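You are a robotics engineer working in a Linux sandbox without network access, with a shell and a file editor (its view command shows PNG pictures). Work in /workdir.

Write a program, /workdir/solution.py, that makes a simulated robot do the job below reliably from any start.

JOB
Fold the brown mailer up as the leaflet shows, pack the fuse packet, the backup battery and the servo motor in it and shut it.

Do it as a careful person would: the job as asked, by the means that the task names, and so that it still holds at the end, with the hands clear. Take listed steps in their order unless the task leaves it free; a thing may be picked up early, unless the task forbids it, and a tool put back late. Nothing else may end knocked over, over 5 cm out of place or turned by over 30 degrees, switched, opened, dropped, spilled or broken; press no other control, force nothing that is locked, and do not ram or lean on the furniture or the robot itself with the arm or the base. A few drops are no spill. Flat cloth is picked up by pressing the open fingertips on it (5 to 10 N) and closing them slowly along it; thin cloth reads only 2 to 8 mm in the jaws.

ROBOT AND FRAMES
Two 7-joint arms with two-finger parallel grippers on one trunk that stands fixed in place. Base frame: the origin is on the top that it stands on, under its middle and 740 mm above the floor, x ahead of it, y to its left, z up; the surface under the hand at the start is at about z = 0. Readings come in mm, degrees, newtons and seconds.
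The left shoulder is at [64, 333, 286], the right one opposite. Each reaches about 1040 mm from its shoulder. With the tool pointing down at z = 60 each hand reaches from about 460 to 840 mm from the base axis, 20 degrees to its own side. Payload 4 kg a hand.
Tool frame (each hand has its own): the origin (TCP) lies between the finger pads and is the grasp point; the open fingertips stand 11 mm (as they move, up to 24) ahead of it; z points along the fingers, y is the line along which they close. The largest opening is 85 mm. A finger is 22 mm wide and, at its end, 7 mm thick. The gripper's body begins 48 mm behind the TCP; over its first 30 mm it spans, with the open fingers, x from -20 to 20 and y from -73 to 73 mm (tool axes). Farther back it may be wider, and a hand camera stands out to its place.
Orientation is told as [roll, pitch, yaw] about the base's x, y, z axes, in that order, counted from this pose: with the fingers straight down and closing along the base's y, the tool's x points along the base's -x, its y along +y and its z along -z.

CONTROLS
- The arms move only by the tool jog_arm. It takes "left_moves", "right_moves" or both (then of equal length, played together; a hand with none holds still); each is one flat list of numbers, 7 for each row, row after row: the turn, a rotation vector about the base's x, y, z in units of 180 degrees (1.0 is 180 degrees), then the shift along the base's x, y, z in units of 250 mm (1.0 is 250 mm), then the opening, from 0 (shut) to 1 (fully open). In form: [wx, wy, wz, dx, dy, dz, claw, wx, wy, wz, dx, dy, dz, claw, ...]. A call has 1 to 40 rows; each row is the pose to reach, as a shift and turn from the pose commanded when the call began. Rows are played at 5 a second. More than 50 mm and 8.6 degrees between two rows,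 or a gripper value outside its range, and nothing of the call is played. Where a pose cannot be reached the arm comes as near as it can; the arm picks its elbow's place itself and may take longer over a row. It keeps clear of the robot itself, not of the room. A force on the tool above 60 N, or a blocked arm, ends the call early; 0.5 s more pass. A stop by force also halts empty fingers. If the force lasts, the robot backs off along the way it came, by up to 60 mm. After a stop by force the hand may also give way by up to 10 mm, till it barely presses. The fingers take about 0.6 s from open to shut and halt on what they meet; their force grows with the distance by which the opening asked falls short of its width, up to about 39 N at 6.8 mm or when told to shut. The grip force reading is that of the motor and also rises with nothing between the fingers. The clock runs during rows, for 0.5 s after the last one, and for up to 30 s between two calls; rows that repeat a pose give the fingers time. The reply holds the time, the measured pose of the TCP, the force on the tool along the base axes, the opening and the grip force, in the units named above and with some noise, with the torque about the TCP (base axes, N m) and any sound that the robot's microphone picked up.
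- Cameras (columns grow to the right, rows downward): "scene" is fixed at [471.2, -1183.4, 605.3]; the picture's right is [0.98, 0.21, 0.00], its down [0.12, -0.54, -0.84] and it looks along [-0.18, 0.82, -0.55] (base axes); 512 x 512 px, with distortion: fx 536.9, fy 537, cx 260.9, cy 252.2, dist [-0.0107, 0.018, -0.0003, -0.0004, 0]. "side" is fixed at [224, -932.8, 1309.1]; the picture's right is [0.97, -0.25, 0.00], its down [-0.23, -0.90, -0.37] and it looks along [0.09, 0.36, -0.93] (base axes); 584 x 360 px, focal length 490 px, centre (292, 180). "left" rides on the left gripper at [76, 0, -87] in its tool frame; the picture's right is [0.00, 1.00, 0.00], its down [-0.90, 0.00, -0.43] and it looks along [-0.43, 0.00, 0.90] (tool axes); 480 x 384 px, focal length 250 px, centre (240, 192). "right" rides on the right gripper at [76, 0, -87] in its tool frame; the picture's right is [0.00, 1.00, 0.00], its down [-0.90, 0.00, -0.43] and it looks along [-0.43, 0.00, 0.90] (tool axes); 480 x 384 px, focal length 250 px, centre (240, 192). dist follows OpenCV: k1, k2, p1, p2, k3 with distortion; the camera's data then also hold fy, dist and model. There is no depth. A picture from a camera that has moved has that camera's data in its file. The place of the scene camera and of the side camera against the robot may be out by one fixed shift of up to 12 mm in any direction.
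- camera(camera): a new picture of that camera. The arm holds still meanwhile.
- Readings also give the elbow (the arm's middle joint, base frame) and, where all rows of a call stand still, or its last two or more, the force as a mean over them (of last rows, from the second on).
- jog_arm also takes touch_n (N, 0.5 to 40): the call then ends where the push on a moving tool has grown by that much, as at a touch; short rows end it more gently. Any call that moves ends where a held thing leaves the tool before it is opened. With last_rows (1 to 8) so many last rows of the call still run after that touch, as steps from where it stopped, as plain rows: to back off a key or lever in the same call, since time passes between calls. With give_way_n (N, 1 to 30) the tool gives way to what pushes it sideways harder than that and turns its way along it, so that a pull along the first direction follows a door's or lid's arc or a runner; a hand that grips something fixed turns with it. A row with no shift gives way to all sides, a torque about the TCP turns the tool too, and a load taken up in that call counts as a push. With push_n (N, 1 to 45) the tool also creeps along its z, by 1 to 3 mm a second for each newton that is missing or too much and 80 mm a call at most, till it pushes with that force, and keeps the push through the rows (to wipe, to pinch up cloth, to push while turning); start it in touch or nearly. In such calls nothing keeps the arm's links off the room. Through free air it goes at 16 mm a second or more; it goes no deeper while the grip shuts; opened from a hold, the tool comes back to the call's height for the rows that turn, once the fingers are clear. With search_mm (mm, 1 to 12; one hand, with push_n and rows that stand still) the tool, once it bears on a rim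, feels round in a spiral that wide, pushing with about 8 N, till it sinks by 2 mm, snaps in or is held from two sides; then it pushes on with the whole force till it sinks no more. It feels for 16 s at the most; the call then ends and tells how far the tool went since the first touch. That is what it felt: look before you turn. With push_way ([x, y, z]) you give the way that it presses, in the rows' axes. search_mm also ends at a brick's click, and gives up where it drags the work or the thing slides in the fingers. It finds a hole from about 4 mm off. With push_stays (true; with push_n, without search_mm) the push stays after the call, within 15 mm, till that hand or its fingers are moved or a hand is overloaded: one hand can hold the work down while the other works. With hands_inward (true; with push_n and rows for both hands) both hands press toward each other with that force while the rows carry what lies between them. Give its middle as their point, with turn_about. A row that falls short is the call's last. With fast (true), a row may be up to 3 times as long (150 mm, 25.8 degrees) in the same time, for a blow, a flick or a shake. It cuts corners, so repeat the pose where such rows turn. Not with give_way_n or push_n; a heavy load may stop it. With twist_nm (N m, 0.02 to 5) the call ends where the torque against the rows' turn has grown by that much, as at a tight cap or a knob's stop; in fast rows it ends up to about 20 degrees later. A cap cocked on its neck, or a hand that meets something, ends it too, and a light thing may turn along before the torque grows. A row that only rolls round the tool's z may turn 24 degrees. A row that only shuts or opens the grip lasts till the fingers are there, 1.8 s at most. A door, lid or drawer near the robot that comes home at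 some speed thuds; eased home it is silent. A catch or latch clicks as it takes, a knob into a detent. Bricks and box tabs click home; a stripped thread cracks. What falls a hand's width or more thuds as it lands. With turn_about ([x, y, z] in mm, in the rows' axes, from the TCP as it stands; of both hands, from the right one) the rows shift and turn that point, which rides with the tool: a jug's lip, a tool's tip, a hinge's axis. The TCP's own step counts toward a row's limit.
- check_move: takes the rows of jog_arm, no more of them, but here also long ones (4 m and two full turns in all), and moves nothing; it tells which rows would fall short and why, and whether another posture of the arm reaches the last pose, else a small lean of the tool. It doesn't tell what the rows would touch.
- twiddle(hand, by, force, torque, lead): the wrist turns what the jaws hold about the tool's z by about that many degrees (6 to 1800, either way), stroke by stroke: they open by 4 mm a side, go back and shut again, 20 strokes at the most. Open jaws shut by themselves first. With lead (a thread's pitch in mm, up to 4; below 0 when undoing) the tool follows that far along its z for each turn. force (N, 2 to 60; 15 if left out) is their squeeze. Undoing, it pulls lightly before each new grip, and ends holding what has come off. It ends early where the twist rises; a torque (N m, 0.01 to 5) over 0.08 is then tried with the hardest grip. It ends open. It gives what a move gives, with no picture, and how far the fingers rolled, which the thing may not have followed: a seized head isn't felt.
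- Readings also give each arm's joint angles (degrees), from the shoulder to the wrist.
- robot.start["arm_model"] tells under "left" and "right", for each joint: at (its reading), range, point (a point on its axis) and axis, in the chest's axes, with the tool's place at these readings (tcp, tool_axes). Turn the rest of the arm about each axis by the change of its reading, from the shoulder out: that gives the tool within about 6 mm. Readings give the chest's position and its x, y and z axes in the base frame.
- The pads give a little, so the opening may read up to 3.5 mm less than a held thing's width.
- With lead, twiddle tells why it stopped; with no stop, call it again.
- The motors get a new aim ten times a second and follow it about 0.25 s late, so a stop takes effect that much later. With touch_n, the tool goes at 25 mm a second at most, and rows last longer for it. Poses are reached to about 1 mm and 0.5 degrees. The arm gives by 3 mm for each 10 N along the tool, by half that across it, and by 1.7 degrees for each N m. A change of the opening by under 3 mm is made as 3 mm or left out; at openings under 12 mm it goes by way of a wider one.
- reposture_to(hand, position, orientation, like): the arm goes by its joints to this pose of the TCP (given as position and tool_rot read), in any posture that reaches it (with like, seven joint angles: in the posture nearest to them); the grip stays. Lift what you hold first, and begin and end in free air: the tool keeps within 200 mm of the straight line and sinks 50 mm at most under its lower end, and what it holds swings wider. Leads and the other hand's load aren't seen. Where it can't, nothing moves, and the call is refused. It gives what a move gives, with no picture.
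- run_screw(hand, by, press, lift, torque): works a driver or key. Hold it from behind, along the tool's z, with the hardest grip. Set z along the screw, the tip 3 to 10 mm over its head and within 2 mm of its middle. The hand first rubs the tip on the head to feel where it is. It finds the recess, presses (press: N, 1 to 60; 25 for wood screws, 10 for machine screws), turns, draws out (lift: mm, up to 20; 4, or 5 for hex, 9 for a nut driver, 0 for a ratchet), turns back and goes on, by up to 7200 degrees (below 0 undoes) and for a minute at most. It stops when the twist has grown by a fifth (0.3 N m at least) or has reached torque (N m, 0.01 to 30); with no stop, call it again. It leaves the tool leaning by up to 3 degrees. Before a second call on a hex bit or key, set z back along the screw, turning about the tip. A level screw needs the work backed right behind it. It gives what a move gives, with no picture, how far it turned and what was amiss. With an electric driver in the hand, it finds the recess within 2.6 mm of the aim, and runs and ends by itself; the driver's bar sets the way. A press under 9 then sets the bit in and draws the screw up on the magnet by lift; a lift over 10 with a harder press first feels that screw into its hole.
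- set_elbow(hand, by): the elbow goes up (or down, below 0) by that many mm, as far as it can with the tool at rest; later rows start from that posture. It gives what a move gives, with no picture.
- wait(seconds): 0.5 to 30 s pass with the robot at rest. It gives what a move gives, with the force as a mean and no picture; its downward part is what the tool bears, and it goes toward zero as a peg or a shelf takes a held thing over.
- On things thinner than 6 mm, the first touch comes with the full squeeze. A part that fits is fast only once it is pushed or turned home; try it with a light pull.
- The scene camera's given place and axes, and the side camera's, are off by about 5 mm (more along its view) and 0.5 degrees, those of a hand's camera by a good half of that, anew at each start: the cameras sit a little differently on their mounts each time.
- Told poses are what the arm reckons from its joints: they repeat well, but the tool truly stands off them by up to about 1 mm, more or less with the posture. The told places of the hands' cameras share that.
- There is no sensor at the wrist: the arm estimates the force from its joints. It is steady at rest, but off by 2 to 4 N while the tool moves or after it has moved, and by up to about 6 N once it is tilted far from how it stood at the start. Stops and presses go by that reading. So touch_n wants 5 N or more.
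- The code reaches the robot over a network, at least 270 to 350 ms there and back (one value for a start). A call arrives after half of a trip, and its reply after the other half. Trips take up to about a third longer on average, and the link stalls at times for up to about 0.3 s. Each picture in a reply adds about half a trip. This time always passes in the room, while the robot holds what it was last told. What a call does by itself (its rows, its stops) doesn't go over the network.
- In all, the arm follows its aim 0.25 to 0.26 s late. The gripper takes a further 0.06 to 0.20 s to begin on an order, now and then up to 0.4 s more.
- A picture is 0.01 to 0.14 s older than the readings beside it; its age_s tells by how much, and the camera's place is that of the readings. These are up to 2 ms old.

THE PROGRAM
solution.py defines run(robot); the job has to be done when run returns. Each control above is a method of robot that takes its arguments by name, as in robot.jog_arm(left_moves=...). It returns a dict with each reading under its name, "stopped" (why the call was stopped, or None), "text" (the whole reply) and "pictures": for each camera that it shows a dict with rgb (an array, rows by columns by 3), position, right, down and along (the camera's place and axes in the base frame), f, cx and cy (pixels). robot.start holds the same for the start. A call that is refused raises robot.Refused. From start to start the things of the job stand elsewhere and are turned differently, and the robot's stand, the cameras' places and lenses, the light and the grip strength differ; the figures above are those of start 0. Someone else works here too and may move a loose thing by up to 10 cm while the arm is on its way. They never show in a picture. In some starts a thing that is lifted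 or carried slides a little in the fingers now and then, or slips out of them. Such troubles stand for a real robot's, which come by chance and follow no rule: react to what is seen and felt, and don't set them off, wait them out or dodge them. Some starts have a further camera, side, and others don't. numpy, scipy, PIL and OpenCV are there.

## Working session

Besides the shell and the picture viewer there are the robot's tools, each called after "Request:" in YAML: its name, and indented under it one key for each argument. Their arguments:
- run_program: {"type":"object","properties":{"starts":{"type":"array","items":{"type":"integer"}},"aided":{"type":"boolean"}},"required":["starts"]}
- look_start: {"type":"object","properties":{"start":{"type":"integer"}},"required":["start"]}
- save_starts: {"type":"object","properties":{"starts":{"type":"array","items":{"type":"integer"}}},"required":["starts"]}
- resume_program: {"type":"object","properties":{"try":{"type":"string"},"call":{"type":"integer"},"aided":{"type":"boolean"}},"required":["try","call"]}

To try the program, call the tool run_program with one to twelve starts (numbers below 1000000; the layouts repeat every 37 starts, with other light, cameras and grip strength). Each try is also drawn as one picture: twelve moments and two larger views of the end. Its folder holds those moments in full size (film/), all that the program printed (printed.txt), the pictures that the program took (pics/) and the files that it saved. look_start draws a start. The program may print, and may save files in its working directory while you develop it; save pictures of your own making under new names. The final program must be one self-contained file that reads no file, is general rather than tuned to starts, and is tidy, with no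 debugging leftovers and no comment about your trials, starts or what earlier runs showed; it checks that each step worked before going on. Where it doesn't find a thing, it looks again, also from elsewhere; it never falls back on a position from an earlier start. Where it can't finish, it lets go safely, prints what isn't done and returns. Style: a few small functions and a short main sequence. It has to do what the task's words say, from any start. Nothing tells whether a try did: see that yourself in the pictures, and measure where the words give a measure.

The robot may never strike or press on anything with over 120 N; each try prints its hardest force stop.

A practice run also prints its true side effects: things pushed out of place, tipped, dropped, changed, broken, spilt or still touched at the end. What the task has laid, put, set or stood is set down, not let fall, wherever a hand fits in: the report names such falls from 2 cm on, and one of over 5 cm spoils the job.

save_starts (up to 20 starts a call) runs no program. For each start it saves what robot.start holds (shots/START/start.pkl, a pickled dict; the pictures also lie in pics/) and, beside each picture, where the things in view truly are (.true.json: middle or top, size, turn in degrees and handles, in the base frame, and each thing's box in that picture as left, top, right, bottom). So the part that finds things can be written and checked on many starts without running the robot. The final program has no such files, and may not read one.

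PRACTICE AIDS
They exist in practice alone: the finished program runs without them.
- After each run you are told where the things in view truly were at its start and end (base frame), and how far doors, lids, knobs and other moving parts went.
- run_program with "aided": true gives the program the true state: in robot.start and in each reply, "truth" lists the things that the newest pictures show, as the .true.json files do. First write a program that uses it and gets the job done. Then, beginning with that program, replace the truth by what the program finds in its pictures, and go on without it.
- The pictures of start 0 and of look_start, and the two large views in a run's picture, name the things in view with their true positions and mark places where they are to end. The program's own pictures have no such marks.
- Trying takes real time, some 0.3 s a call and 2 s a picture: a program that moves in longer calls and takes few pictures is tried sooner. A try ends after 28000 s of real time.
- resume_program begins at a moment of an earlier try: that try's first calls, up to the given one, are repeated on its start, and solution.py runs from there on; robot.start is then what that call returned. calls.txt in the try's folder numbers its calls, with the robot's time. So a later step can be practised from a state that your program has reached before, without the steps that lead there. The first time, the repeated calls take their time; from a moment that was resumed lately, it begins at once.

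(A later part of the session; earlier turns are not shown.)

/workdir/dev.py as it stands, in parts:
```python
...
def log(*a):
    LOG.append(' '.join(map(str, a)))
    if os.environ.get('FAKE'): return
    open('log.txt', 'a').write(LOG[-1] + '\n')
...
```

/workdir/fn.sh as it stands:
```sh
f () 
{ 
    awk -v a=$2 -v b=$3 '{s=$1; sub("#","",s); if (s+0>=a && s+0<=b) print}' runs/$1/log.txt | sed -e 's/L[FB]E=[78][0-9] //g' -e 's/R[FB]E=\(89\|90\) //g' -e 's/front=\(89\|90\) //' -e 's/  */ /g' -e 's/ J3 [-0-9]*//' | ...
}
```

Request:
run_program:
  starts: [54,56,57,58,59,60,61,62]
  aided: true

```text
start 54: the program ran to its end; ended at 707 s after 287 calls; force stops 0; side effects: none; picture: runs/079_start54/film.png
truly, at the start (base frame, mm): brown mailer middle [399.0, -441.0, 2.0], turned 44.0 degrees; fuse packet middle [547.0, -599.0, 9.0], turned -3.0 degrees; brown mailer inside top [396.0, -438.0, 3.0], turned 44.0 degrees; backup battery middle [648.0, -528.0, 9.0], turned 83.0 degrees; servo motor middle [577.0, -487.0, 9.0], turned 109.0 degrees; leaflet middle [547.0, -81.0, 133.0], turned -44.0 degrees; brown mailer front wall middle [461.0, -504.0, 2.0], turned to 0.0 degrees (shut 90.0, open 0.0); brown mailer left front ear middle [375.0, -588.0, 2.0], turned to -0.0 degrees (shut 90.0, open 0.0); brown mailer right front ear middle [547.0, -419.0, 2.0], turned to -0.0 degrees (shut 90.0, open 0.0); brown mailer left outer wall middle [306.0, -532.0, 2.0], turned to -0.0 degrees (shut 90.0, open 0.0); brown mailer left wall top middle [281.0, -556.0, 2.0], turned to -0.0 degrees (shut 90.0, open 0.0); brown mailer right outer wall middle [492.0, -350.0, 2.0], turned to -0.0 degrees (shut 90.0, open 0.0); model arm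 hand middle [820.0, -681.0, 270.0], turned to -0.0 degrees (shut -15.0, open 90.0); brown mailer back wall middle [337.0, -377.0, 2.0], turned to -0.0 degrees (shut 90.0, open 0.0); pink cloth middle [146.0, -24.0, 17.0], its own corners [[87.0, -79.0, 1.0], [165.0, -61.0, 1.0], [229.0, 74.0, 1.0], [116.0, 59.0, 6.0]], 26% lying open; brown mailer right lid wing middle [354.0, -237.0, 2.0], turned to 0.0 degrees (shut 90.0, open 0.0)
truly, at the end (base frame, mm): brown mailer middle [416.0, -300.0, 2.0], turned -49.0 degrees; fuse packet middle [379.0, -260.0, 12.0], turned 41.0 degrees; brown mailer inside top [419.0, -297.0, 3.0], turned -49.0 degrees; servo motor middle [405.0, -305.0, 12.0], turned 40.0 degrees; pink cloth middle [146.0, -24.0, 17.0], its own corners [[87.0, -79.0, 1.0], [165.0, -61.0, 1.0], [229.0, 74.0, 1.0], [116.0, 59.0, 6.0]], 26% lying open; brown mailer right wall top middle [478.0, -372.0, 65.0], turned to 87.3 degrees (shut 90.0, open 0.0); brown mailer right front ear middle [453.0, -393.0, 32.0], turned to 89.5 degrees (shut 90.0, open 0.0); brown mailer right lid wing middle [472.0, -364.0, 39.0], turned to 95.7 degrees (shut 90.0, open 0.0); brown mailer lid middle [416.0, -300.0, 62.0], turned to 91.1 degrees (shut 90.0, open 0.0); brown mailer right outer wall middle [480.0, -375.0, 33.0], turned to 89.6 degrees (shut 90.0, open 0.0); brown mailer front wall middle [372.0, -338.0, 33.0], turned to 89.2 degrees (shut 90.0, open 0.0); brown mailer right inner wall middle [475.0, -369.0, 34.0], turned to 92.0 degrees (shut 90.0, open 0.0); brown mailer tuck flap middle [374.0, -336.0, 32.0], turned to 88.4 degrees (shut 90.0, open 0.0); brown mailer left wall top middle [353.0, -228.0, 65.0], turned to 87.6 degrees (shut 90.0, open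 0.0); brown mailer right back ear middle [502.0, -351.0, 31.0], turned to 89.5 degrees (shut 90.0, open 0.0); blue cloth middle [-11.0, -152.0, 23.0], its own corners [[-11.0, -145.0, 1.0], [40.0, -192.0, 1.0], [78.0, -187.0, 3.0], [-72.0, -102.0, 16.0]], 18% lying open
truly, parts that move: brown mailer front wall turns from 90 (shut) to 0 (open) degrees: 0 at the start, 0 to 147.1 on the way, 89.2 at the end; brown mailer left front ear turns from 90 (shut) to 0 (open) degrees: -0 at the start, -27.9 to 148.3 on the way, 90 at the end; brown mailer right front ear turns from 90 (shut) to 0 (open) degrees: -0 at the start, -12.9 to 152.1 on the way, 89.5 at the end; brown mailer left outer wall turns from 90 (shut) to 0 (open) degrees: -0 at the start, -0.1 to 90.5 on the way, 90.4 at the end; brown mailer left wall top turns from 90 (shut) to 0 (open) degrees: -0 at the start, -0 to 89.9 on the way, 87.6 at the end; brown mailer right outer wall turns from 90 (shut) to 0 (open) degrees: -0 at the start, -0 to 90.5 on the way, 89.6 at the end; model arm hand turns from -15 (shut) to 90 (open) degrees: -0 at the start, -0 to -0 on the way, -0 at the end; brown mailer back wall turns from 90 (shut) to 0 (open) degrees: -0 at the start, -0 to 150.2 on the way, 91.2 at the end

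start 56: the program ran to its end; ended at 718 s after 305 calls; force stops 0; side effects: none; picture: runs/079_start56/film.png
truly, at the start (base frame, mm): brown mailer middle [269.0, -439.0, 2.0], turned -44.0 degrees; fuse packet middle [596.0, -482.0, 9.0], turned 109.0 degrees; brown mailer inside top [272.0, -436.0, 3.0], turned -44.0 degrees; backup battery middle [511.0, -543.0, 9.0], turned 35.0 degrees; servo motor middle [331.0, -639.0, 9.0], turned 78.0 degrees; leaflet middle [586.0, -120.0, 133.0], turned -45.0 degrees; brown mailer right back ear middle [417.0, -460.0, 2.0], turned to 0.0 degrees (shut 90.0, open 0.0); brown mailer right outer wall middle [362.0, -530.0, 2.0], turned to -0.0 degrees (shut 90.0, open 0.0); brown mailer right wall top middle [387.0, -554.0, 2.0], turned to 0.0 degrees (shut 90.0, open 0.0); pink cloth middle [146.0, -24.0, 17.0], its own corners [[87.0, -79.0, 1.0], [165.0, -61.0, 1.0], [229.0, 74.0, 1.0], [116.0, 59.0, 6.0]], 26% lying open; brown mailer right inner wall middle [412.0, -578.0, 2.0], turned to 0.0 degrees (shut 90.0, open 0.0); brown mailer right lid wing middle [472.0, -389.0, 2.0], turned to 0.0 degrees (shut 90.0, open 0.0); brown mailer left lid wing middle [314.0, -235.0, 2.0], turned to 0.0 degrees (shut 90.0, open 0.0); brown mailer back wall middle [332.0, -375.0, 2.0], turned to -0.0 degrees (shut 90.0, open 0.0); brown mailer right front ear middle [294.0, -586.0, 2.0], turned to -0.0 degrees (shut 90.0, open 0.0); brown mailer tuck flap middle [451.0, -253.0, 2.0], turned to -0.0 degrees (shut 90.0, open 0.0)
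truly, at the end (base frame, mm): brown mailer middle [417.0, -298.0, 2.0], turned -50.0 degrees; fuse packet middle [383.0, -258.0, 12.0], turned 41.0 degrees; backup battery middle [453.0, -339.0, 12.0], turned 40.0 degrees; servo motor middle [409.0, -303.0, 12.0], turned 40.0 degrees; pink cloth middle [146.0, -24.0, 17.0], its own corners [[87.0, -79.0, 1.0], [165.0, -61.0, 1.0], [229.0, 74.0, 1.0], [116.0, 59.0, 6.0]], 26% lying open; brown mailer right wall top middle [478.0, -371.0, 65.0], turned to 83.8 degrees (shut 90.0, open 0.0); brown mailer right front ear middle [453.0, -392.0, 32.0], turned to 89.5 degrees (shut 90.0, open 0.0); brown mailer right lid wing middle [473.0, -363.0, 39.0], turned to 93.2 degrees (shut 90.0, open 0.0); brown mailer lid middle [417.0, -298.0, 62.0], turned to 91.1 degrees (shut 90.0, open 0.0); brown mailer right inner wall middle [476.0, -368.0, 34.0], turned to 95.6 degrees (shut 90.0, open 0.0); brown mailer right outer wall middle [480.0, -373.0, 33.0], turned to 89.6 degrees (shut 90.0, open 0.0); brown mailer front wall middle [373.0, -335.0, 33.0], turned to 89.2 degrees (shut 90.0, open 0.0); brown mailer tuck flap middle [375.0, -333.0, 32.0], turned to 88.5 degrees (shut 90.0, open 0.0); brown mailer left wall top middle [356.0, -225.0, 64.0], turned to 91.6 degrees (shut 90.0, open 0.0); brown mailer right back ear middle [502.0, -351.0, 31.0], turned to 89.5 degrees (shut 90.0, open 0.0); blue cloth middle [-11.0, -152.0, 23.0], its own corners [[-11.0, -145.0, 1.0], [40.0, -192.0, 1.0], [78.0, -187.0, 3.0], [-72.0, -102.0, 16.0]], 18% lying open
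truly, parts that move: brown mailer right back ear turns from 90 (shut) to 0 (open) degrees: 0 at the start, -33.3 to 144 on the way, 89.5 at the end; brown mailer right outer wall turns from 90 (shut) to 0 (open) degrees: -0 at the start, -0.2 to 90.5 on the way, 89.6 at the end; brown mailer right wall top turns from 90 (shut) to 0 (open) degrees: 0 at the start, -0.1 to 85.5 on the way, 83.8 at the end; brown mailer right inner wall turns from 90 (shut) to 0 (open) degrees: 0 at the start, 0 to 125.5 on the way, 95.6 at the end; brown mailer right lid wing turns from 90 (shut) to 0 (open) degrees: 0 at the start, -0.7 to 168.5 on the way, 93.2 at the end; brown mailer left lid wing turns from 90 (shut) to 0 (open) degrees: 0 at the start, -17.7 to 171.3 on the way, 97.7 at the end; brown mailer back wall turns from 90 (shut) to 0 (open) degrees: -0 at the start, -0 to 149.5 on the way, 91.2 at the end; brown mailer right front ear turns from 90 (shut) to 0 (open) degrees: -0 at the start, -23.1 to 148.9 on the way, 89.5 at the end

start 57: the program ran to its end; ended at 752 s after 303 calls; force stops 0; side effects: none; picture: runs/079_start57/film.png
truly, at the start (base frame, mm): brown mailer middle [237.0, -415.0, 2.0], turned -39.0 degrees; fuse packet middle [496.0, -569.0, 9.0], turned 4.0 degrees; brown mailer inside top [240.0, -412.0, 3.0], turned -39.0 degrees; backup battery middle [539.0, -402.0, 9.0], turned 174.0 degrees; servo motor middle [603.0, -542.0, 9.0], turned -77.0 degrees; brown mailer right inner wall middle [391.0, -541.0, 2.0], turned to 0.0 degrees (shut 90.0, open 0.0); brown mailer right wall top middle [364.0, -520.0, 2.0], turned to 0.0 degrees (shut 90.0, open 0.0); brown mailer right outer wall middle [337.0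, -498.0, 2.0], turned to -0.0 degrees (shut 90.0, open 0.0); leaflet middle [564.0, -127.0, 133.0], turned -44.0 degrees; brown mailer right front ear middle [274.0, -559.0, 2.0], turned to -0.0 degrees (shut 90.0, open 0.0); brown mailer right back ear middle [386.0, -424.0, 2.0], turned to 0.0 degrees (shut 90.0, open 0.0); model arm hand middle [820.0, -682.0, 270.0], turned to -0.0 degrees (shut -15.0, open 90.0); model arm forearm middle [820.0, -670.0, 213.0], turned to -0.0 degrees (shut -15.0, open 95.0); brown mailer right lid wing middle [435.0, -348.0, 2.0], turned to 0.0 degrees (shut 90.0, open 0.0); brown mailer tuck flap middle [402.0, -214.0, 2.0], turned to -0.0 degrees (shut 90.0, open 0.0); pink cloth middle [146.0, -24.0, 17.0], its own corners [[87.0, -79.0, 1.0], [165.0, -61.0, 1.0], [229.0, 74.0, 1.0], [116.0, 59.0, 6.0]], 26% lying open
truly, at the end (base frame, mm): brown mailer middle [409.0, -305.0, 2.0], turned -49.0 degrees; fuse packet middle [370.0, -266.0, 12.0], turned 42.0 degrees; brown mailer inside top [412.0, -302.0, 3.0], turned -49.0 degrees; backup battery middle [444.0, -343.0, 12.0], turned 41.0 degrees; servo motor middle [416.0, -301.0, 12.0], turned -139.0 degrees; pink cloth middle [146.0, -24.0, 17.0], its own corners [[87.0, -79.0, 1.0], [165.0, -61.0, 1.0], [229.0, 74.0, 1.0], [116.0, 59.0, 6.0]], 26% lying open; brown mailer right wall top middle [472.0, -376.0, 65.0], turned to 85.9 degrees (shut 90.0, open 0.0); brown mailer right front ear middle [448.0, -397.0, 32.0], turned to 89.5 degrees (shut 90.0, open 0.0); brown mailer right lid wing middle [467.0, -369.0, 39.0], turned to 92.0 degrees (shut 90.0, open 0.0); brown mailer lid middle [409.0, -305.0, 62.0], turned to 91.1 degrees (shut 90.0, open 0.0); brown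 mailer right inner wall middle [470.0, -373.0, 34.0], turned to 93.4 degrees (shut 90.0, open 0.0); brown mailer right outer wall middle [474.0, -379.0, 33.0], turned to 89.6 degrees (shut 90.0, open 0.0); brown mailer front wall middle [366.0, -343.0, 33.0], turned to 89.2 degrees (shut 90.0, open 0.0); brown mailer tuck flap middle [368.0, -341.0, 32.0], turned to 88.4 degrees (shut 90.0, open 0.0); brown mailer left wall top middle [346.0, -233.0, 64.0], turned to 92.1 degrees (shut 90.0, open 0.0); brown mailer right back ear middle [496.0, -355.0, 31.0], turned to 89.5 degrees (shut 90.0, open 0.0)
truly, parts that move: brown mailer right inner wall turns from 90 (shut) to 0 (open) degrees: 0 at the start, 0 to 124.9 on the way, 93.4 at the end; brown mailer right wall top turns from 90 (shut) to 0 (open) degrees: 0 at the start, 0 to 87.3 on the way, 85.9 at the end; brown mailer right outer wall turns from 90 (shut) to 0 (open) degrees: -0 at the start, -0 to 90.5 on the way, 89.6 at the end; brown mailer right front ear turns from 90 (shut) to 0 (open) degrees: -0 at the start, -20.8 to 151.7 on the way, 89.5 at the end; brown mailer right back ear turns from 90 (shut) to 0 (open) degrees: 0 at the start, -36.6 to 146.4 on the way, 89.5 at the end; model arm hand turns from -15 (shut) to 90 (open) degrees: -0 at the start, -0 to -0 on the way, -0 at the end; model arm forearm turns from -15 (shut) to 95 (open) degrees: -0 at the start, -0 to -0 on the way, -0 at the end; brown mailer right lid wing turns from 90 (shut) to 0 (open) degrees: 0 at the start, -0.6 to 169.8 on the way, 92 at the end

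start 58: the program ran to its end; ended at 746 s after 305 calls; force stops 0; side effects: none; picture: runs/079_start58/film.png
truly, at the start (base frame, mm): brown mailer middle [245.0, -422.0, 2.0], turned -63.0 degrees; fuse packet middle [485.0, -511.0, 9.0], turned 42.0 degrees; brown mailer inside top [249.0, -420.0, 3.0], turned -63.0 degrees; backup battery middle [632.0, -410.0, 9.0], turned -3.0 degrees; servo motor middle [544.0, -560.0, 9.0], turned -145.0 degrees; leaflet middle [580.0, -128.0, 133.0], turned -47.0 degrees; brown mailer right inner wall middle [335.0, -599.0, 2.0], turned to 0.0 degrees (shut 90.0, open 0.0); brown mailer right wall top middle [320.0, -569.0, 2.0], turned to 0.0 degrees (shut 90.0, open 0.0); brown mailer right back ear middle [378.0, -489.0, 2.0], turned to 0.0 degrees (shut 90.0, open 0.0); brown mailer right outer wall middle [304.0, -537.0, 2.0], turned to -0.0 degrees (shut 90.0, open 0.0); brown mailer right lid wing middle [453.0, -440.0, 2.0], turned to 0.0 degrees (shut 90.0, open 0.0); brown mailer right front ear middle [222.0, -569.0, 2.0], turned to -0.0 degrees (shut 90.0, open 0.0); brown mailer back wall middle [325.0, -381.0, 2.0], turned to -0.0 degrees (shut 90.0, open 0.0); brown mailer lid middle [402.0, -342.0, 2.0], turned to -0.0 degrees (shut 90.0, open 0.0); brown mailer tuck flap middle [477.0, -304.0, 2.0], turned to -0.0 degrees (shut 90.0, open 0.0); brown mailer left lid wing middle [353.0, -243.0, 2.0], turned to 0.0 degrees (shut 90.0, open 0.0)
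truly, at the end (base frame, mm): brown mailer middle [416.0, -296.0, 2.0], turned -49.0 degrees; fuse packet middle [380.0, -257.0, 12.0], turned 42.0 degrees; brown mailer inside top [419.0, -294.0, 3.0], turned -49.0 degrees; backup battery middle [453.0, -335.0, 12.0], turned 42.0 degrees; servo motor middle [425.0, -294.0, 12.0], turned -138.0 degrees; pink cloth middle [146.0, -24.0, 17.0], its own corners [[87.0, -79.0, 1.0], [165.0, -61.0, 1.0], [229.0, 74.0, 1.0], [116.0, 59.0, 6.0]], 26% lying open; brown mailer right wall top middle [479.0, -368.0, 65.0], turned to 87.0 degrees (shut 90.0, open 0.0); brown mailer right front ear middle [455.0, -389.0, 32.0], turned to 89.5 degrees (shut 90.0, open 0.0); brown mailer right lid wing middle [474.0, -360.0, 39.0], turned to 93.7 degrees (shut 90.0, open 0.0); brown mailer lid middle [417.0, -296.0, 62.0], turned to 91.2 degrees (shut 90.0, open 0.0); brown mailer front wall middle [373.0, -335.0, 33.0], turned to 89.3 degrees (shut 90.0, open 0.0); brown mailer right outer wall middle [482.0, -370.0, 33.0], turned to 89.6 degrees (shut 90.0, open 0.0); brown mailer right inner wall middle [477.0, -365.0, 34.0], turned to 92.3 degrees (shut 90.0, open 0.0); brown mailer tuck flap middle [375.0, -333.0, 32.0], turned to 88.4 degrees (shut 90.0, open 0.0); brown mailer left wall top middle [353.0, -225.0, 64.0], turned to 91.6 degrees (shut 90.0, open 0.0); brown mailer right back ear middle [503.0, -347.0, 31.0], turned to 89.5 degrees (shut 90.0, open 0.0)
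truly, parts that move: brown mailer right inner wall turns from 90 (shut) to 0 (open) degrees: 0 at the start, 0 to 126.2 on the way, 92.3 at the end; brown mailer right wall top turns from 90 (shut) to 0 (open) degrees: 0 at the start, -0.6 to 88.5 on the way, 87 at the end; brown mailer right back ear turns from 90 (shut) to 0 (open) degrees: 0 at the start, -33.5 to 147.5 on the way, 89.5 at the end; brown mailer right outer wall turns from 90 (shut) to 0 (open) degrees: -0 at the start, -0.1 to 90.4 on the way, 89.6 at the end; brown mailer right lid wing turns from 90 (shut) to 0 (open) degrees: 0 at the start, -1 to 169 on the way, 93.7 at the end; brown mailer right front ear turns from 90 (shut) to 0 (open) degrees: -0 at the start, -20.5 to 150 on the way, 89.5 at the end; brown mailer back wall turns from 90 (shut) to 0 (open) degrees: -0 at the start, -0 to 149.5 on the way, 91.1 at the end; brown mailer lid turns from 90 (shut) to 0 (open) degrees: -0 at the start, -10.9 to 91.3 on the way, 91.2 at the end

start 59: the program ran to its end; ended at 760 s after 306 calls; force stops 0; side effects: none; picture: runs/079_start59/film.png
truly, at the start (base frame, mm): brown mailer middle [256.0, -378.0, 2.0], turned -34.0 degrees; fuse packet middle [453.0, -586.0, 9.0], turned 127.0 degrees; brown mailer inside top [258.0, -375.0, 3.0], turned -34.0 degrees; backup battery middle [520.0, -461.0, 9.0], turned -109.0 degrees; servo motor middle [411.0, -689.0, 9.0], turned 132.0 degrees; leaflet middle [578.0, -112.0, 133.0], turned -45.0 degrees; brown mailer right inner wall middle [420.0, -490.0, 2.0], turned to 0.0 degrees (shut 90.0, open 0.0); brown mailer tuck flap middle [402.0, -163.0, 2.0], turned to -0.0 degrees (shut 90.0, open 0.0);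 brown mailer right wall top middle [392.0, -471.0, 2.0], turned to 0.0 degrees (shut 90.0, open 0.0); brown mailer right outer wall middle [363.0, -451.0, 2.0], turned to -0.0 degrees (shut 90.0, open 0.0); brown mailer right front ear middle [306.0, -518.0, 2.0], turned to -0.0 degrees (shut 90.0, open 0.0); brown mailer lid middle [355.0, -232.0, 2.0], turned to -0.0 degrees (shut 90.0, open 0.0); brown mailer right back ear middle [405.0, -373.0, 2.0], turned to 0.0 degrees (shut 90.0, open 0.0); brown mailer left lid wing middle [264.0, -170.0, 2.0], turned to 0.0 degrees (shut 90.0, open 0.0); brown mailer right lid wing middle [447.0, -294.0, 2.0], turned to 0.0 degrees (shut 90.0, open 0.0); model arm hand middle [820.0, -682.0, 270.0], turned to -0.0 degrees (shut -15.0, open 90.0)
truly, at the end (base frame, mm): brown mailer middle [418.0, -299.0, 2.0], turned -50.0 degrees; fuse packet middle [382.0, -259.0, 12.0], turned 40.0 degrees; brown mailer inside top [421.0, -296.0, 3.0], turned -50.0 degrees; backup battery middle [453.0, -339.0, 12.0], turned -140.0 degrees; servo motor middle [408.0, -305.0, 12.0], turned 40.0 degrees; pink cloth middle [146.0, -24.0, 17.0], its own corners [[87.0, -79.0, 1.0], [165.0, -61.0, 1.0], [229.0, 74.0, 1.0], [116.0, 59.0, 6.0]], 26% lying open; brown mailer right wall top middle [479.0, -372.0, 64.0], turned to 92.2 degrees (shut 90.0, open 0.0); brown mailer right front ear middle [454.0, -393.0, 32.0], turned to 89.5 degrees (shut 90.0, open 0.0); brown mailer right lid wing middle [474.0, -364.0, 39.0], turned to 93.0 degrees (shut 90.0, open 0.0); brown mailer lid middle [418.0, -299.0, 62.0], turned to 91.2 degrees (shut 90.0, open 0.0); brown mailer right outer wall middle [481.0, -374.0, 33.0], turned to 89.6 degrees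 (shut 90.0, open 0.0); brown mailer front wall middle [374.0, -336.0, 33.0], turned to 89.2 degrees (shut 90.0, open 0.0); brown mailer right inner wall middle [477.0, -369.0, 33.0], turned to 87.1 degrees (shut 90.0, open 0.0); brown mailer tuck flap middle [376.0, -334.0, 32.0], turned to 88.4 degrees (shut 90.0, open 0.0); brown mailer left wall top middle [356.0, -226.0, 65.0], turned to 88.7 degrees (shut 90.0, open 0.0); brown mailer right back ear middle [503.0, -352.0, 31.0], turned to 89.5 degrees (shut 90.0, open 0.0)
truly, parts that move: brown mailer right inner wall turns from 90 (shut) to 0 (open) degrees: 0 at the start, 0 to 127.5 on the way, 87.1 at the end; brown mailer tuck flap turns from 90 (shut) to 0 (open) degrees: -0 at the start, -0 to 127.1 on the way, 88.4 at the end; brown mailer right wall top turns from 90 (shut) to 0 (open) degrees: 0 at the start, 0 to 94.8 on the way, 92.2 at the end; brown mailer right outer wall turns from 90 (shut) to 0 (open) degrees: -0 at the start, -0 to 90.4 on the way, 89.6 at the end; brown mailer right front ear turns from 90 (shut) to 0 (open) degrees: -0 at the start, -26 to 150 on the way, 89.5 at the end; brown mailer lid turns from 90 (shut) to 0 (open) degrees: -0 at the start, -9.7 to 91.2 on the way, 91.2 at the end; brown mailer right back ear turns from 90 (shut) to 0 (open) degrees: 0 at the start, -35.7 to 145.4 on the way, 89.5 at the end; brown mailer left lid wing turns from 90 (shut) to 0 (open) degrees: 0 at the start, -16.6 to 170.7 on the way, 97.1 at the end

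start 60: the program ran to its end; ended at 728 s after 304 calls; force stops 0; side effects: none; picture: runs/079_start60/film.png
truly, at the start (base frame, mm): brown mailer middle [223.0, -398.0, 2.0], turned -44.0 degrees; fuse packet middle [377.0, -708.0, 9.0], turned 135.0 degrees; brown mailer inside top [226.0, -395.0, 3.0], turned -44.0 degrees; backup battery middle [550.0, -539.0, 9.0], turned 103.0 degrees; servo motor middle [444.0, -617.0, 9.0], turned 150.0 degrees; brown mailer right inner wall middle [366.0, -537.0, 2.0], turned to 0.0 degrees (shut 90.0, open 0.0); brown mailer right wall top middle [341.0, -513.0, 2.0], turned to 0.0 degrees (shut 90.0, open 0.0); leaflet middle [597.0, -165.0, 133.0], turned -52.0 degrees; brown mailer right outer wall middle [316.0, -489.0, 2.0], turned to -0.0 degrees (shut 90.0, open 0.0); brown mailer right back ear middle [371.0, -419.0, 2.0], turned to 0.0 degrees (shut 90.0, open 0.0); brown mailer right front ear middle [248.0, -545.0, 2.0], turned to -0.0 degrees (shut 90.0, open 0.0); brown mailer right lid wing middle [426.0, -348.0, 2.0], turned to 0.0 degrees (shut 90.0, open 0.0); model arm forearm middle [820.0, -670.0, 213.0], turned to -0.0 degrees (shut -15.0, open 95.0); model arm hand middle [820.0, -682.0, 270.0], turned to -0.0 degrees (shut -15.0, open 90.0); model arm upper link middle [820.0, -660.0, 129.0], turned to -0.0 degrees (shut -15.0, open 55.0); brown mailer back wall middle [286.0, -334.0, 2.0], turned to -0.0 degrees (shut 90.0, open 0.0)
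truly, at the end (base frame, mm): brown mailer middle [422.0, -297.0, 2.0], turned -49.0 degrees; fuse packet middle [385.0, -257.0, 12.0], turned 41.0 degrees; brown mailer inside top [425.0, -294.0, 3.0], turned -49.0 degrees; backup battery middle [457.0, -335.0, 12.0], turned 40.0 degrees; servo motor middle [412.0, -301.0, 12.0], turned 40.0 degrees; pink cloth middle [146.0, -24.0, 17.0], its own corners [[87.0, -79.0, 1.0], [165.0, -61.0, 1.0], [229.0, 74.0, 1.0], [116.0, 59.0, 6.0]], 26% lying open; brown mailer right wall top middle [484.0, -369.0, 65.0], turned to 87.5 degrees (shut 90.0, open 0.0); brown mailer right front ear middle [459.0, -390.0, 32.0], turned to 89.5 degrees (shut 90.0, open 0.0); brown mailer right lid wing middle [478.0, -361.0, 39.0], turned to 93.9 degrees (shut 90.0, open 0.0); brown mailer lid middle [422.0, -297.0, 62.0], turned to 91.1 degrees (shut 90.0, open 0.0); brown mailer front wall middle [378.0, -335.0, 33.0], turned to 89.2 degrees (shut 90.0, open 0.0); brown mailer right outer wall middle [486.0, -372.0, 33.0], turned to 89.6 degrees (shut 90.0, open 0.0); brown mailer right inner wall middle [482.0, -366.0, 34.0], turned to 91.8 degrees (shut 90.0, open 0.0); brown mailer tuck flap middle [380.0, -333.0, 32.0], turned to 88.5 degrees (shut 90.0, open 0.0); brown mailer left wall top middle [360.0, -225.0, 64.0], turned to 92.5 degrees (shut 90.0, open 0.0); blue cloth middle [-11.0, -152.0, 23.0], its own corners [[-11.0, -145.0, 1.0], [40.0, -192.0, 1.0], [78.0, -187.0, 3.0], [-72.0, -102.0, 16.0]], 18% lying open
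truly, parts that move: brown mailer right inner wall turns from 90 (shut) to 0 (open) degrees: 0 at the start, 0 to 127 on the way, 91.8 at the end; brown mailer right wall top turns from 90 (shut) to 0 (open) degrees: 0 at the start, 0 to 89.5 on the way, 87.5 at the end; brown mailer right outer wall turns from 90 (shut) to 0 (open) degrees: -0 at the start, -0.4 to 90.4 on the way, 89.6 at the end; brown mailer right back ear turns from 90 (shut) to 0 (open) degrees: 0 at the start, -36.5 to 150.2 on the way, 89.5 at the end; brown mailer right front ear turns from 90 (shut) to 0 (open) degrees: -0 at the start, -19.8 to 150.3 on the way, 89.5 at the end; brown mailer right lid wing turns from 90 (shut) to 0 (open) degrees: 0 at the start, -0.7 to 170 on the way, 93.9 at the end; model arm forearm turns from -15 (shut) to 95 (open) degrees: -0 at the start, -0 to -0 on the way, -0 at the end; model arm hand turns from -15 (shut) to 90 (open) degrees: -0 at the start, -0 to -0 on the way, -0 at the end

start 61: the program ran to its end; ended at 821 s after 346 calls; force stops 2, the hardest at 60 N; side effects: none; picture: runs/079_start61/film.png
truly, at the start (base frame, mm): brown mailer middle [335.0, -355.0, 2.0], turned 25.0 degrees; fuse packet middle [433.0, -535.0, 9.0], turned -170.0 degrees; brown mailer inside top [333.0, -351.0, 3.0], turned 25.0 degrees; backup battery middle [580.0, -426.0, 9.0], turned 51.0 degrees; servo motor middle [335.0, -578.0, 9.0], turned 94.0 degrees; leaflet middle [623.0, -156.0, 133.0], turned -44.0 degrees; brown mailer front wall middle [373.0, -435.0, 2.0], turned to 0.0 degrees (shut 90.0, open 0.0); brown mailer right front ear middle [481.0, -382.0, 2.0], turned to -0.0 degrees (shut 90.0, open 0.0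); brown mailer left front ear middle [264.0, -486.0, 2.0], turned to -0.0 degrees (shut 90.0, open 0.0); brown mailer right outer wall middle [452.0, -299.0, 2.0], turned to -0.0 degrees (shut 90.0, open 0.0); brown mailer left outer wall middle [218.0, -411.0, 2.0], turned to -0.0 degrees (shut 90.0, open 0.0); brown mailer right wall top middle [484.0, -284.0, 2.0], turned to 0.0 degrees (shut 90.0, open 0.0); brown mailer left wall top middle [186.0, -426.0, 2.0], turned to 0.0 degrees (shut 90.0, open 0.0); brown mailer right inner wall middle [515.0, -269.0, 2.0], turned to 0.0 degrees (shut 90.0, open 0.0); brown mailer right lid wing middle [358.0, -147.0, 2.0], turned to 0.0 degrees (shut 90.0, open 0.0); brown mailer back wall middle [297.0, -274.0, 2.0], turned to -0.0 degrees (shut 90.0, open 0.0)
truly, at the end (base frame, mm): brown mailer middle [418.0, -295.0, 2.0], turned -50.0 degrees; fuse packet middle [382.0, -254.0, 12.0], turned -138.0 degrees; brown mailer inside top [421.0, -292.0, 3.0], turned -50.0 degrees; backup battery middle [453.0, -333.0, 12.0], turned 41.0 degrees; servo motor middle [409.0, -299.0, 12.0], turned 43.0 degrees; pink cloth middle [146.0, -24.0, 17.0], its own corners [[87.0, -79.0, 1.0], [165.0, -61.0, 1.0], [229.0, 74.0, 1.0], [116.0, 59.0, 6.0]], 26% lying open; brown mailer right wall top middle [480.0, -367.0, 65.0], turned to 87.9 degrees (shut 90.0, open 0.0); brown mailer right front ear middle [455.0, -388.0, 32.0], turned to 89.5 degrees (shut 90.0, open 0.0); brown mailer right lid wing middle [474.0, -359.0, 39.0], turned to 94.3 degrees (shut 90.0, open 0.0); brown mailer lid middle [419.0, -295.0, 62.0], turned to 91.1 degrees (shut 90.0, open 0.0); brown mailer right outer wall middle [482.0, -370.0, 33.0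], turned to 89.6 degrees (shut 90.0, open 0.0); brown mailer front wall middle [374.0, -332.0, 33.0], turned to 89.2 degrees (shut 90.0, open 0.0); brown mailer right inner wall middle [478.0, -364.0, 34.0], turned to 91.5 degrees (shut 90.0, open 0.0); brown mailer tuck flap middle [377.0, -330.0, 32.0], turned to 88.4 degrees (shut 90.0, open 0.0); brown mailer left wall top middle [357.0, -222.0, 65.0], turned to 90.9 degrees (shut 90.0, open 0.0); brown mailer right back ear middle [504.0, -347.0, 31.0], turned to 89.5 degrees (shut 90.0, open 0.0)
truly, parts that move: brown mailer front wall turns from 90 (shut) to 0 (open) degrees: 0 at the start, 0 to 148.4 on the way, 89.2 at the end; brown mailer right front ear turns from 90 (shut) to 0 (open) degrees: -0 at the start, -33.9 to 150.4 on the way, 89.5 at the end; brown mailer left front ear turns from 90 (shut) to 0 (open) degrees: -0 at the start, -33.9 to 149.3 on the way, 89.7 at the end; brown mailer right outer wall turns from 90 (shut) to 0 (open) degrees: -0 at the start, -0 to 90.4 on the way, 89.6 at the end; brown mailer left outer wall turns from 90 (shut) to 0 (open) degrees: -0 at the start, -0.1 to 90.5 on the way, 90.2 at the end; brown mailer right wall top turns from 90 (shut) to 0 (open) degrees: 0 at the start, -0.8 to 89.9 on the way, 87.9 at the end; brown mailer left wall top turns from 90 (shut) to 0 (open) degrees: 0 at the start, -2.6 to 92.1 on the way, 90.9 at the end; brown mailer right inner wall turns from 90 (shut) to 0 (open) degrees: 0 at the start, -0.1 to 127 on the way, 91.5 at the end

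start 62: the program ran to its end; ended at 776 s after 328 calls; force stops 0; side effects: none; picture: runs/079_start62/film.png
truly, at the start (base frame, mm): brown mailer middle [328.0, -403.0, 2.0], turned 15.0 degrees; fuse packet middle [600.0, -482.0, 9.0], turned 75.0 degrees; brown mailer inside top [327.0, -399.0, 3.0], turned 15.0 degrees; backup battery middle [395.0, -634.0, 9.0], turned -154.0 degrees; servo motor middle [509.0, -589.0, 9.0], turned 8.0 degrees; brown mailer right front ear middle [468.0, -456.0, 2.0], turned to -0.0 degrees (shut 90.0, open 0.0); brown mailer front wall middle [352.0, -489.0, 2.0], turned to 0.0 degrees (shut 90.0, open 0.0); brown mailer tuck flap middle [260.0, -152.0, 2.0], turned to -0.0 degrees (shut 90.0, open 0.0); brown mailer right lid wing middle [388.0, -203.0, 2.0], turned to 0.0 degrees (shut 90.0, open 0.0); brown mailer right outer wall middle [454.0, -369.0, 2.0], turned to -0.0 degrees (shut 90.0, open 0.0); brown mailer right wall top middle [487.0, -360.0, 2.0], turned to 0.0 degrees (shut 90.0, open 0.0); brown mailer right inner wall middle [520.0, -351.0, 2.0], turned to 0.0 degrees (shut 90.0, open 0.0); leaflet middle [604.0, -170.0, 133.0], turned -50.0 degrees; brown mailer lid middle [282.0, -233.0, 2.0], turned to -0.0 degrees (shut 90.0, open 0.0); pink cloth middle [146.0, -24.0, 17.0], its own corners [[87.0, -79.0, 1.0], [165.0, -61.0, 1.0], [229.0, 74.0, 1.0], [116.0, 59.0, 6.0]], 26% lying open; model arm upper link middle [820.0, -660.0, 129.0], turned to -0.0 degrees (shut -15.0, open 55.0)
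truly, at the end (base frame, mm): brown mailer middle [418.0, -297.0, 2.0], turned -49.0 degrees; fuse packet middle [383.0, -259.0, 12.0], turned 42.0 degrees; brown mailer inside top [421.0, -295.0, 3.0], turned -49.0 degrees; backup battery middle [455.0, -339.0, 12.0], turned -138.0 degrees; servo motor middle [410.0, -304.0, 12.0], turned 40.0 degrees; pink cloth middle [146.0, -24.0, 17.0], its own corners [[87.0, -79.0, 1.0], [165.0, -61.0, 1.0], [229.0, 74.0, 1.0], [116.0, 59.0, 6.0]], 26% lying open; brown mailer right wall top middle [481.0, -369.0, 65.0], turned to 81.2 degrees (shut 90.0, open 0.0); brown mailer right front ear middle [456.0, -390.0, 32.0], turned to 89.5 degrees (shut 90.0, open 0.0); brown mailer right lid wing middle [475.0, -361.0, 39.0], turned to 93.3 degrees (shut 90.0, open 0.0); brown mailer lid middle [418.0, -297.0, 62.0], turned to 91.2 degrees (shut 90.0, open 0.0); brown mailer front wall middle [374.0, -336.0, 33.0], turned to 89.2 degrees (shut 90.0, open 0.0); brown mailer right inner wall middle [478.0, -366.0, 35.0], turned to 98.1 degrees (shut 90.0, open 0.0); brown mailer right outer wall middle [483.0, -371.0, 33.0], turned to 89.6 degrees (shut 90.0, open 0.0); brown mailer tuck flap middle [377.0, -334.0, 32.0], turned to 88.4 degrees (shut 90.0, open 0.0); brown mailer left wall top middle [355.0, -226.0, 64.0], turned to 91.2 degrees (shut 90.0, open 0.0); blue cloth middle [-11.0, -152.0, 23.0], its own corners [[-11.0, -145.0, 1.0], [40.0, -192.0, 1.0], [78.0, -187.0, 3.0], [-72.0, -102.0, 16.0]], 18% lying open
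truly, parts that move: brown mailer right front ear turns from 90 (shut) to 0 (open) degrees: -0 at the start, -27.9 to 150.2 on the way, 89.5 at the end; brown mailer front wall turns from 90 (shut) to 0 (open) degrees: 0 at the start, 0 to 146.9 on the way, 89.2 at the end; brown mailer tuck flap turns from 90 (shut) to 0 (open) degrees: -0 at the start, -0 to 126.9 on the way, 88.4 at the end; brown mailer right lid wing turns from 90 (shut) to 0 (open) degrees: 0 at the start, -0.7 to 169.6 on the way, 93.3 at the end; brown mailer right outer wall turns from 90 (shut) to 0 (open) degrees: -0 at the start, -0.5 to 90.5 on the way, 89.6 at the end; brown mailer right wall top turns from 90 (shut) to 0 (open) degrees: 0 at the start, 0 to 83 on the way, 81.2 at the end; brown mailer right inner wall turns from 90 (shut) to 0 (open) degrees: 0 at the start, 0 to 125.6 on the way, 98.1 at the end; brown mailer lid turns from 90 (shut) to 0 (open) degrees: -0 at the start, -11.5 to 91.2 on the way, 91.2 at the end
```

```bash
cd /workdir; cat > sm.sh <<'EOF'
#!/bin/bash
# sm.sh run : one short summary per start
for d in runs/$1_start*; do echo "== ${d##*_} ears: $(grep -A2 -E ' curl ' $d/log.txt | grep -E 'pinch' | sed -E 's/.*(LFE=[0-9]+).*(RFE=[0-9]+).*/\1 \2;/' | cut -c1-20| tr '\n' ' ') stands: $(grep ' stands ' $d/log.txt | sed -E 's/.*margin=([-0-9]+).*/\1/' | tr '\n' ' ') wing: $(grep ' wing err' $d/log.txt | sed -E 's/.*F(\[[^]]*\]) gap ([0-9.]+).*/\1 \2/' | tr '\n' ' ') conf: $(grep ' confirm ' $d/log.txt | sed -E 's/.*margin=([-0-9]+).*/\1/' | tr '\n' ' ') lid $(grep ' lid lid' $d/log.txt | sed -E 's/.* lid lid=([-0-9]+).*/\1/'| tr '\n' ' ') minshare $(grep -o 'share=[0-9.]*' $d/log.txt | cut -c7- | sort -n | head -3 | tr '\n' ' ')"; grep -E 'TROUBLE|AGAIN' $d/log.txt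 | sed -e 's/|.*//' | cut -c1-150; done
EOF
chmod +x sm.sh; ./sm.sh 079
```

```text
== start54 ears: LFE=82 RFE=81; LFE=82 RFE=90;  stands: 3760 3873  wing: [4 3 0] 8.0 [-1  0  0] 8.8  conf: 1625 356 1755  lid 90  minshare 0.68 0.69 0.7 
== start56 ears: LFE=84 RFE=78; LFE=84 RFE=90;  stands: 3868 3825  wing: [2 0 1] 9.5 [-3  0  3] 8.5  conf: 1574 406 1432  lid 90  minshare 0.7 0.71 0.76 
== start57 ears: LFE=80 RFE=84; LFE=80 RFE=90;  stands: 4048 3898  wing: [0 1 0] 9.6 [-2  0  0] 9.9  conf: 1950 752 1678  lid 90  minshare 0.74 0.74 0.76 
== start58 ears: LFE=84 RFE=83; LFE=84 RFE=90;  stands: 4002 4027  wing: [4 0 4] 9.2 [-2  0 -2] 8.8  conf: 1907 510 1764  lid 90  minshare 0.7 0.7 0.73 
== start59 ears: LFE=83 RFE=79; LFE=83 RFE=90;  stands: 3831 3815  wing: [ 3  1 -2] 10.1 [-1  0  2] 8.4  conf: 1729 347 1796  lid 90  minshare 0.69 0.7 0.7 
== start60 ears: LFE=80 RFE=83; LFE=80 RFE=90;  stands: 4072 3765  wing: [5 0 1] 9.3 [ 0 -1 -4] 9.9  conf: 1909 456 1708  lid 90  minshare 0.7 0.72 0.73 
== start61 ears: LFE=82 RFE=83; LFE=82 RFE=90;  stands: 3965 3824  wing: [3 0 1] 8.7 [-5  1  2] 7.6  conf: 1885 237 1446  lid 90  minshare 0.67 0.69 0.69 
#47 t103 TROUBLE what=raising the front wall why=a hand was held up (stopped in row 12 (left hand): the force on the tool passed its limit at 60 N (th
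#62 t129 AGAIN what=raising the front wall 
#71 t153 TROUBLE what=raising the front wall why=a hand was held up (stopped in row 15 (left hand): the force on the tool passed its limit at 60 N (th
#86 t179 AGAIN what=raising the front wall 
== start62 ears: LFE=82 RFE=82; LFE=82 RFE=90;  stands: 4062 3752  wing: [ 1  0 -2] 8.9 [ 0 -2 -2] 8.9  conf: 1438 412 1741  lid 90  minshare 0.67 0.69 0.72 
#216 t526 AGAIN what=packing the backup battery 
#232 t553 AGAIN what=packing the backup battery 
```

```bash
cd /workdir; . ./fn.sh; f 079_start61 38 98 170 | grep -v TROUBLE; grep -E '^(4[1-7]|6[5-9]|7[01]|9[0-5]) ' runs/079_start61/joints.txt; f 079_start62 203 245 150 | sed 's/|.*//'
```

```text
#38 t75 locate err[ 3. -0.9 1. ] name=fuse packet score=0.75
#38 t75 locate err[-1.3 -2.5 3. ] name=backup battery score=0.51
#38 t75 locate err[-11.8 2.1 -1. ] name=servo motor score=0.86
#40 t82 inspect err[-3.4 -1.6 -0.4] share=0.88 | 
#46 t100 edge err[-4.2 -5.7 0.6] | | r [-70 -61 3] F[-1 1 -1] gap 0.0 o[-68 31 4]
 #47 jog_arm ['right hand out of reach, approached as far as the arm can: row 11 (row 11: joint 4 at its end (1 is at the shoulder); short by 2.0 mm and 0.0 degrees)', 's
#62 t129 AGAIN what=raising the front wall | 
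#64 t131 inspect err[-3.4 -1. -0. ] share=0.86 | 
#70 t149 edge err[-3.3 -5.5 -0. ] | | r [-70 -70 3] F[-2 -1 0] gap 0.0 o[-68 30 4]
 #71 jog_arm ['right hand out of reach, approached as far as the arm can: row 14 (row 14: joint 4 at its end (1 is at the shoulder); short by 1.0 mm and 0.0 degrees)', 's
#86 t179 AGAIN what=raising the front wall | 
#88 t181 inspect err[-2.6 -1. -0. ] share=0.85 | 
#94 t199 edge err[-3.5 -2.9 1. ] | front=2 | r [ -68 -125 2] F[ 0 -17 -1] gap 0.0 o[-69 32 4]
#95 t204 lifted err[-3.1 -1.9 1. ] | front=68 | r [-68 -86 59] F[ -2 -10 11] gap 0.0
#97 t218 over err[-3.1 -1.9 1. ] | front=148 LFE=-34 RFE=-34
41 [74, 8, -2, 100, 6, 64, -34] [80, 278, 703] [-30, 24, 3, 127, -2, 29, -29] [207, -423, 669]
42 [80, 52, 7, 92, -4, 1, -95] [125, 3, 542] [-31, 32, 2, 129, -4, 18, -28] [250, -452, 641]
43 [80, 54, 7, 92, -4, 0, -95] [126, -3, 535] [-31, 32, 2, 129, -4, 18, -28] [250, -451, 641]
44 [80, 54, 7, 92, -5, -2, -95] [127, -4, 532] [-31, 32, 2, 129, -4, 18, -28] [250, -451, 641]
45 [80, 54, 7, 92, -5, -2, -95] [127, -5, 532] [-31, 34, 2, 129, -4, 17, -28] [256, -455, 637]
46 [80, 54, 7, 92, -5, -2, -95] [127, -5, 532] [-24, 31, 2, 139, -6, 10, -32] [257, -422, 646]
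47 [77, 53, 5, 97, -4, -9, -94] [139, 1, 536] [-24, 25, -4, 145, -9, 21, -30] [219, -408, 668]
65 [75, 8, -1, 100, 6, 64, -33] [80, 276, 703] [-25, 25, 10, 126, -8, 30, -24] [218, -410, 668]
66 [79, 52, 7, 91, -5, 2, -94] [127, 3, 542] [-28, 33, 7, 129, -11, 19, -22] [260, -440, 640]
67 [79, 54, 7, 91, -6, 1, -94] [129, -3, 534] [-27, 33, 7, 129, -11, 19, -22] [260, -440, 640]
68 [78, 54, 6, 92, -6, -2, -93] [133, -4, 531] [-27, 33, 7, 129, -11, 19, -22] [259, -440, 640]
69 [78, 54, 6, 92, -6, -2, -93] [133, -4, 531] [-28, 34, 6, 129, -11, 18, -21] [265, -444, 635]
70 [78, 54, 6, 92, -6, -2, -93] [133, -4, 531] [-22, 32, 5, 137, -14, 12, -25] [262, -419, 644]
71 [78, 53, 5, 98, -6, -11, -93] [138, 1, 537] [-16, 22, 2, 144, -13, 23, -28] [213, -380, 675]
90 [79, 53, 7, 91, -6, 2, -93] [132, 3, 541] [-28, 33, 6, 128, -11, 20, -22] [260, -441, 639]
91 [78, 54, 6, 91, -6, 1, -93] [133, -2, 534] [-28, 33, 6, 128, -11, 20, -22] [260, -440, 639]
92 [78, 54, 6, 92, -7, -2, -92] [133, -4, 532] [-28, 33, 6, 128, -11, 20, -22] [260, -440, 639]
93 [78, 54, 6, 92, -7, -2, -92] [133, -4, 532] [-28, 34, 6, 128, -11, 18, -22] [268, -446, 633]
94 [79, 54, 6, 92, -7, -1, -92] [133, -3, 532] [-27, 33, 6, 130, -12, 15, -22] [265, -439, 637]
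95 [78, 54, 6, 92, -7, -1, -92] [133, -3, 532] [-20, 22, 10, 132, -9, 25, -28] [209, -389, 675]
#204 t505 inspect err[-1.4 -1. 0.2] share=0.88 
#204 t505 packed err[ 0.8 20.6 0. ] name=fuse packet score=0.61
#206 t508 inspect err[-1.2 -1. 0.2] share=0.9 
#206 t508 packed name=backup battery score=0
#208 t512 sight err[-0.5 1.6 0. ] name=backup battery score=0.79
#211 t519 gripped name=backup battery gap=32.7
 #212 jog_arm ['stopped in row 8 (right hand): the held thing left the tool; the commanded pose is now the measured one']
#212 t521 set name=backup battery gap=22.8 z=87.42
#216 t526 inspect err[-1.2 -1. 0.1] share=0.9 
#216 t526 packed name=backup battery score=0
#216 t526 AGAIN what=packing the backup battery 
#218 t528 inspect err[-1.2 -1. 0.1] share=0.9 
#218 t528 packed name=backup battery score=0
#220 t533 sight err[ 81. -40.2 -54. ] name=backup battery score=0.0
#220 t533 locate name=backup battery score=0
#222 t538 locate err[-1.7 0.2 0. ] name=backup battery score=0.74
#224 t541 sight err[-0.4 1.7 0. ] name=backup battery score=0.78
#227 t547 gripped name=backup battery gap=32.7
 #228 jog_arm ['stopped in row 8 (right hand): the held thing left the tool; the commanded pose is now the measured one']
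#228 t549 set name=backup battery gap=23.8 z=90.17
#232 t553 inspect err[-1.1 -1.1 0.3] share=0.89 
#232 t553 packed err[ -98.3 -114.4 -2. ] name=backup battery score=0.0
#232 t553 AGAIN what=packing the backup battery 
#234 t555 inspect err[-1.1 -1. 0.1] share=0.89 
#234 t555 packed err[ 124.3 -160.5 37. ] name=backup battery score=0.0
#236 t558 sight err[5.2 2.3 1. ] name=backup battery score=0.58
#238 t561 sight err[-0.5 1.7 1. ] name=backup battery score=0.76
#241 t567 gripped name=backup battery gap=32.7
#243 t574 set name=backup battery gap=32.7 z=12.68
```

```bash
cd /workdir; grep -h ' edge ' runs/07[2349]_start*/log.txt | sed -E 's/#[0-9]+ t[0-9]+ edge //; s/\|[^|]*\|/|/; s/gap.*o\[/o[/' | sed 's/  */ /g' | awk '{printf "%s;  ", $0; if (NR%2==0) print ""}' | cut -c1-170 | tail -22
```

```text
err[-3. -1.6 -0.1] | r [ -71 -120 2] F[ -4 -16 0] o[-35 35 4];  err[ 3.7 -1.7 0.4] | r [-40 284 6] F[0 7 3] o[-139 -15 9];  
err[ 2.6 -2.2 0.6] | r [-40 276 6] F[1 4 4] o[-140 -15 8];  err[ 3.7 -1.7 -0.2] | r [-40 277 6] F[-1 2 7] o[-140 -15 9];  
err[ 2.7 -1.1 -0.3] | r [-40 278 5] F[-1 3 5] o[-140 -15 9];  err[ 2.1 -1.8 1.1] | r [ 73 -120 1] F[ 3 -17 1] o[41 34 4];  
err[ 0.3 -3.3 -0. ] | r [-38 284 3] F[2 9 1] o[-139 -15 9];  err[ 3.1 -0.3 0.5] | r [ 73 -119 1] F[ 2 -18 5] o[26 36 4];  
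err[ 2.2 -1.2 0.8] | r [ 73 -117 2] F[ 0 -18 4] o[27 37 5];  err[ 1.6 -3.5 -0. ] | r [-39 284 3] F[ 1 7 -1] o[-139 -16 9];  
err[3.6 2.8 2.5] | r [ 74 -115 0] F[ 5 -17 0] o[26 36 5];  err[ 2.7 -4. 0.5] | r [-39 284 2] F[ 1 7 -1] o[-139 -16 9];  
err[5.3 1.3 1.6] | r [ 74 -117 0] F[ 1 -16 0] o[35 35 4];  err[ 2.2 -0. -0.3] | r [-38 288 3] F[ 0 8 -1] o[-138 -15 9];  
err[ 5.1 -2.7 0.9] | r [ 72 -121 0] F[ 1 -16 1] o[37 34 3];  err[ 2.6 -0.4 0.3] | r [-38 286 3] F[ 1 8 -1] o[-139 -15 8];  
err[4.5 0.3 1.7] | r [ 74 -118 1] F[ 4 -18 0] o[37 35 4];  err[ 3.5 -2.2 0.1] | r [-39 286 2] F[ 1 8 -2] o[-140 -15 9];  
err[ 3.6 -1. 1.9] | r [ 73 -120 1] F[ 1 -17 1] o[31 34 5];  err[ 1.1 -3.8 0.2] | r [-38 284 2] F[2 8 2] o[-140 -16 9];  
err[-2.8 -5.1 -0.5] | r [ -71 -125 4] F[ 1 -16 0] o[-56 32 4];  err[ 2.7 -1.7 0.1] | r [-39 286 2] F[1 7 0] o[-139 -14 8];  
err[1.2 0.3 0.6] | r [ 73 -119 1] F[ 3 -17 0] o[39 33 4];  err[ 0.1 -1. 0.2] | r [-38 287 3] F[4 9 2] o[-139 -15 9];  
err[1.5 0.2 1.6] | r [ 75 -118 1] F[ 6 -17 0] o[33 36 4];  err[-0. -3.2 0.2] | r [-40 284 2] F[1 8 0] o[-139 -15 9];  
err[-2.7 -5.2 -0.4] | r [ -71 -125 4] F[ 1 -17 0] o[-56 31 4];  err[ 2.4 -1.3 0.2] | r [-40 286 2] F[1 8 0] o[-140 -16 8];  
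err[ 1.1 -1.5 1.6] | r [ 74 -120 0] F[ 3 -17 2] o[33 35 4];  err[ 0.5 -4.4 -0.1] | r [-39 284 3] F[1 7 0] o[-139 -15 8];  
err[4.6 0.4 1.1] | r [ 75 -118 1] F[ 4 -16 1] o[37 35 4];  err[ 1.5 -1. 0. ] | r [-38 287 2] F[ 1 9 -2] o[-139 -16 9];  
err[ 3.1 -0.4 2.1] | r [ 76 -119 0] F[ 4 -16 -1] o[30 35 4];  err[ 0.3 -3.8 0.5] | r [-39 284 2] F[1 8 2] o[-140 -15 9];  
err[ 2.5 -3. 1.7] | r [ 75 -122 0] F[ 4 -17 2] o[38 35 4];  err[ 1.7 -2.9 0.3] | r [-39 285 2] F[1 9 0] o[-139 -15 8];  
err[ 3.9 -3.3 1. ] | r [ 73 -122 0] F[ 1 -17 1] o[36 34 5];  err[ 3. -2.2 0. ] | r [-39 286 3] F[3 8 0] o[-139 -16 9];  
err[-4.2 -5.7 0.6] | r [-70 -61 3] F[-1 1 -1] o[-68 31 4];  err[-3.3 -5.5 -0. ] | r [-70 -70 3] F[-2 -1 0] o[-68 30 4];  
err[-3.5 -2.9 1. ] | r [ -68 -125 2] F[ 0 -17 -1] o[-69 32 4];  err[ 1.6 -4. -0.2] | r [-39 284 3] F[2 8 0] o[-140 -15 8];  
err[-1.6 -2.9 0.5] | r [ 72 -123 3] F[ -2 -16 0] o[67 32 4];  err[ 0.3 -4.1 0. ] | r [-39 284 3] F[1 7 0] o[-139 -15 9];  
```

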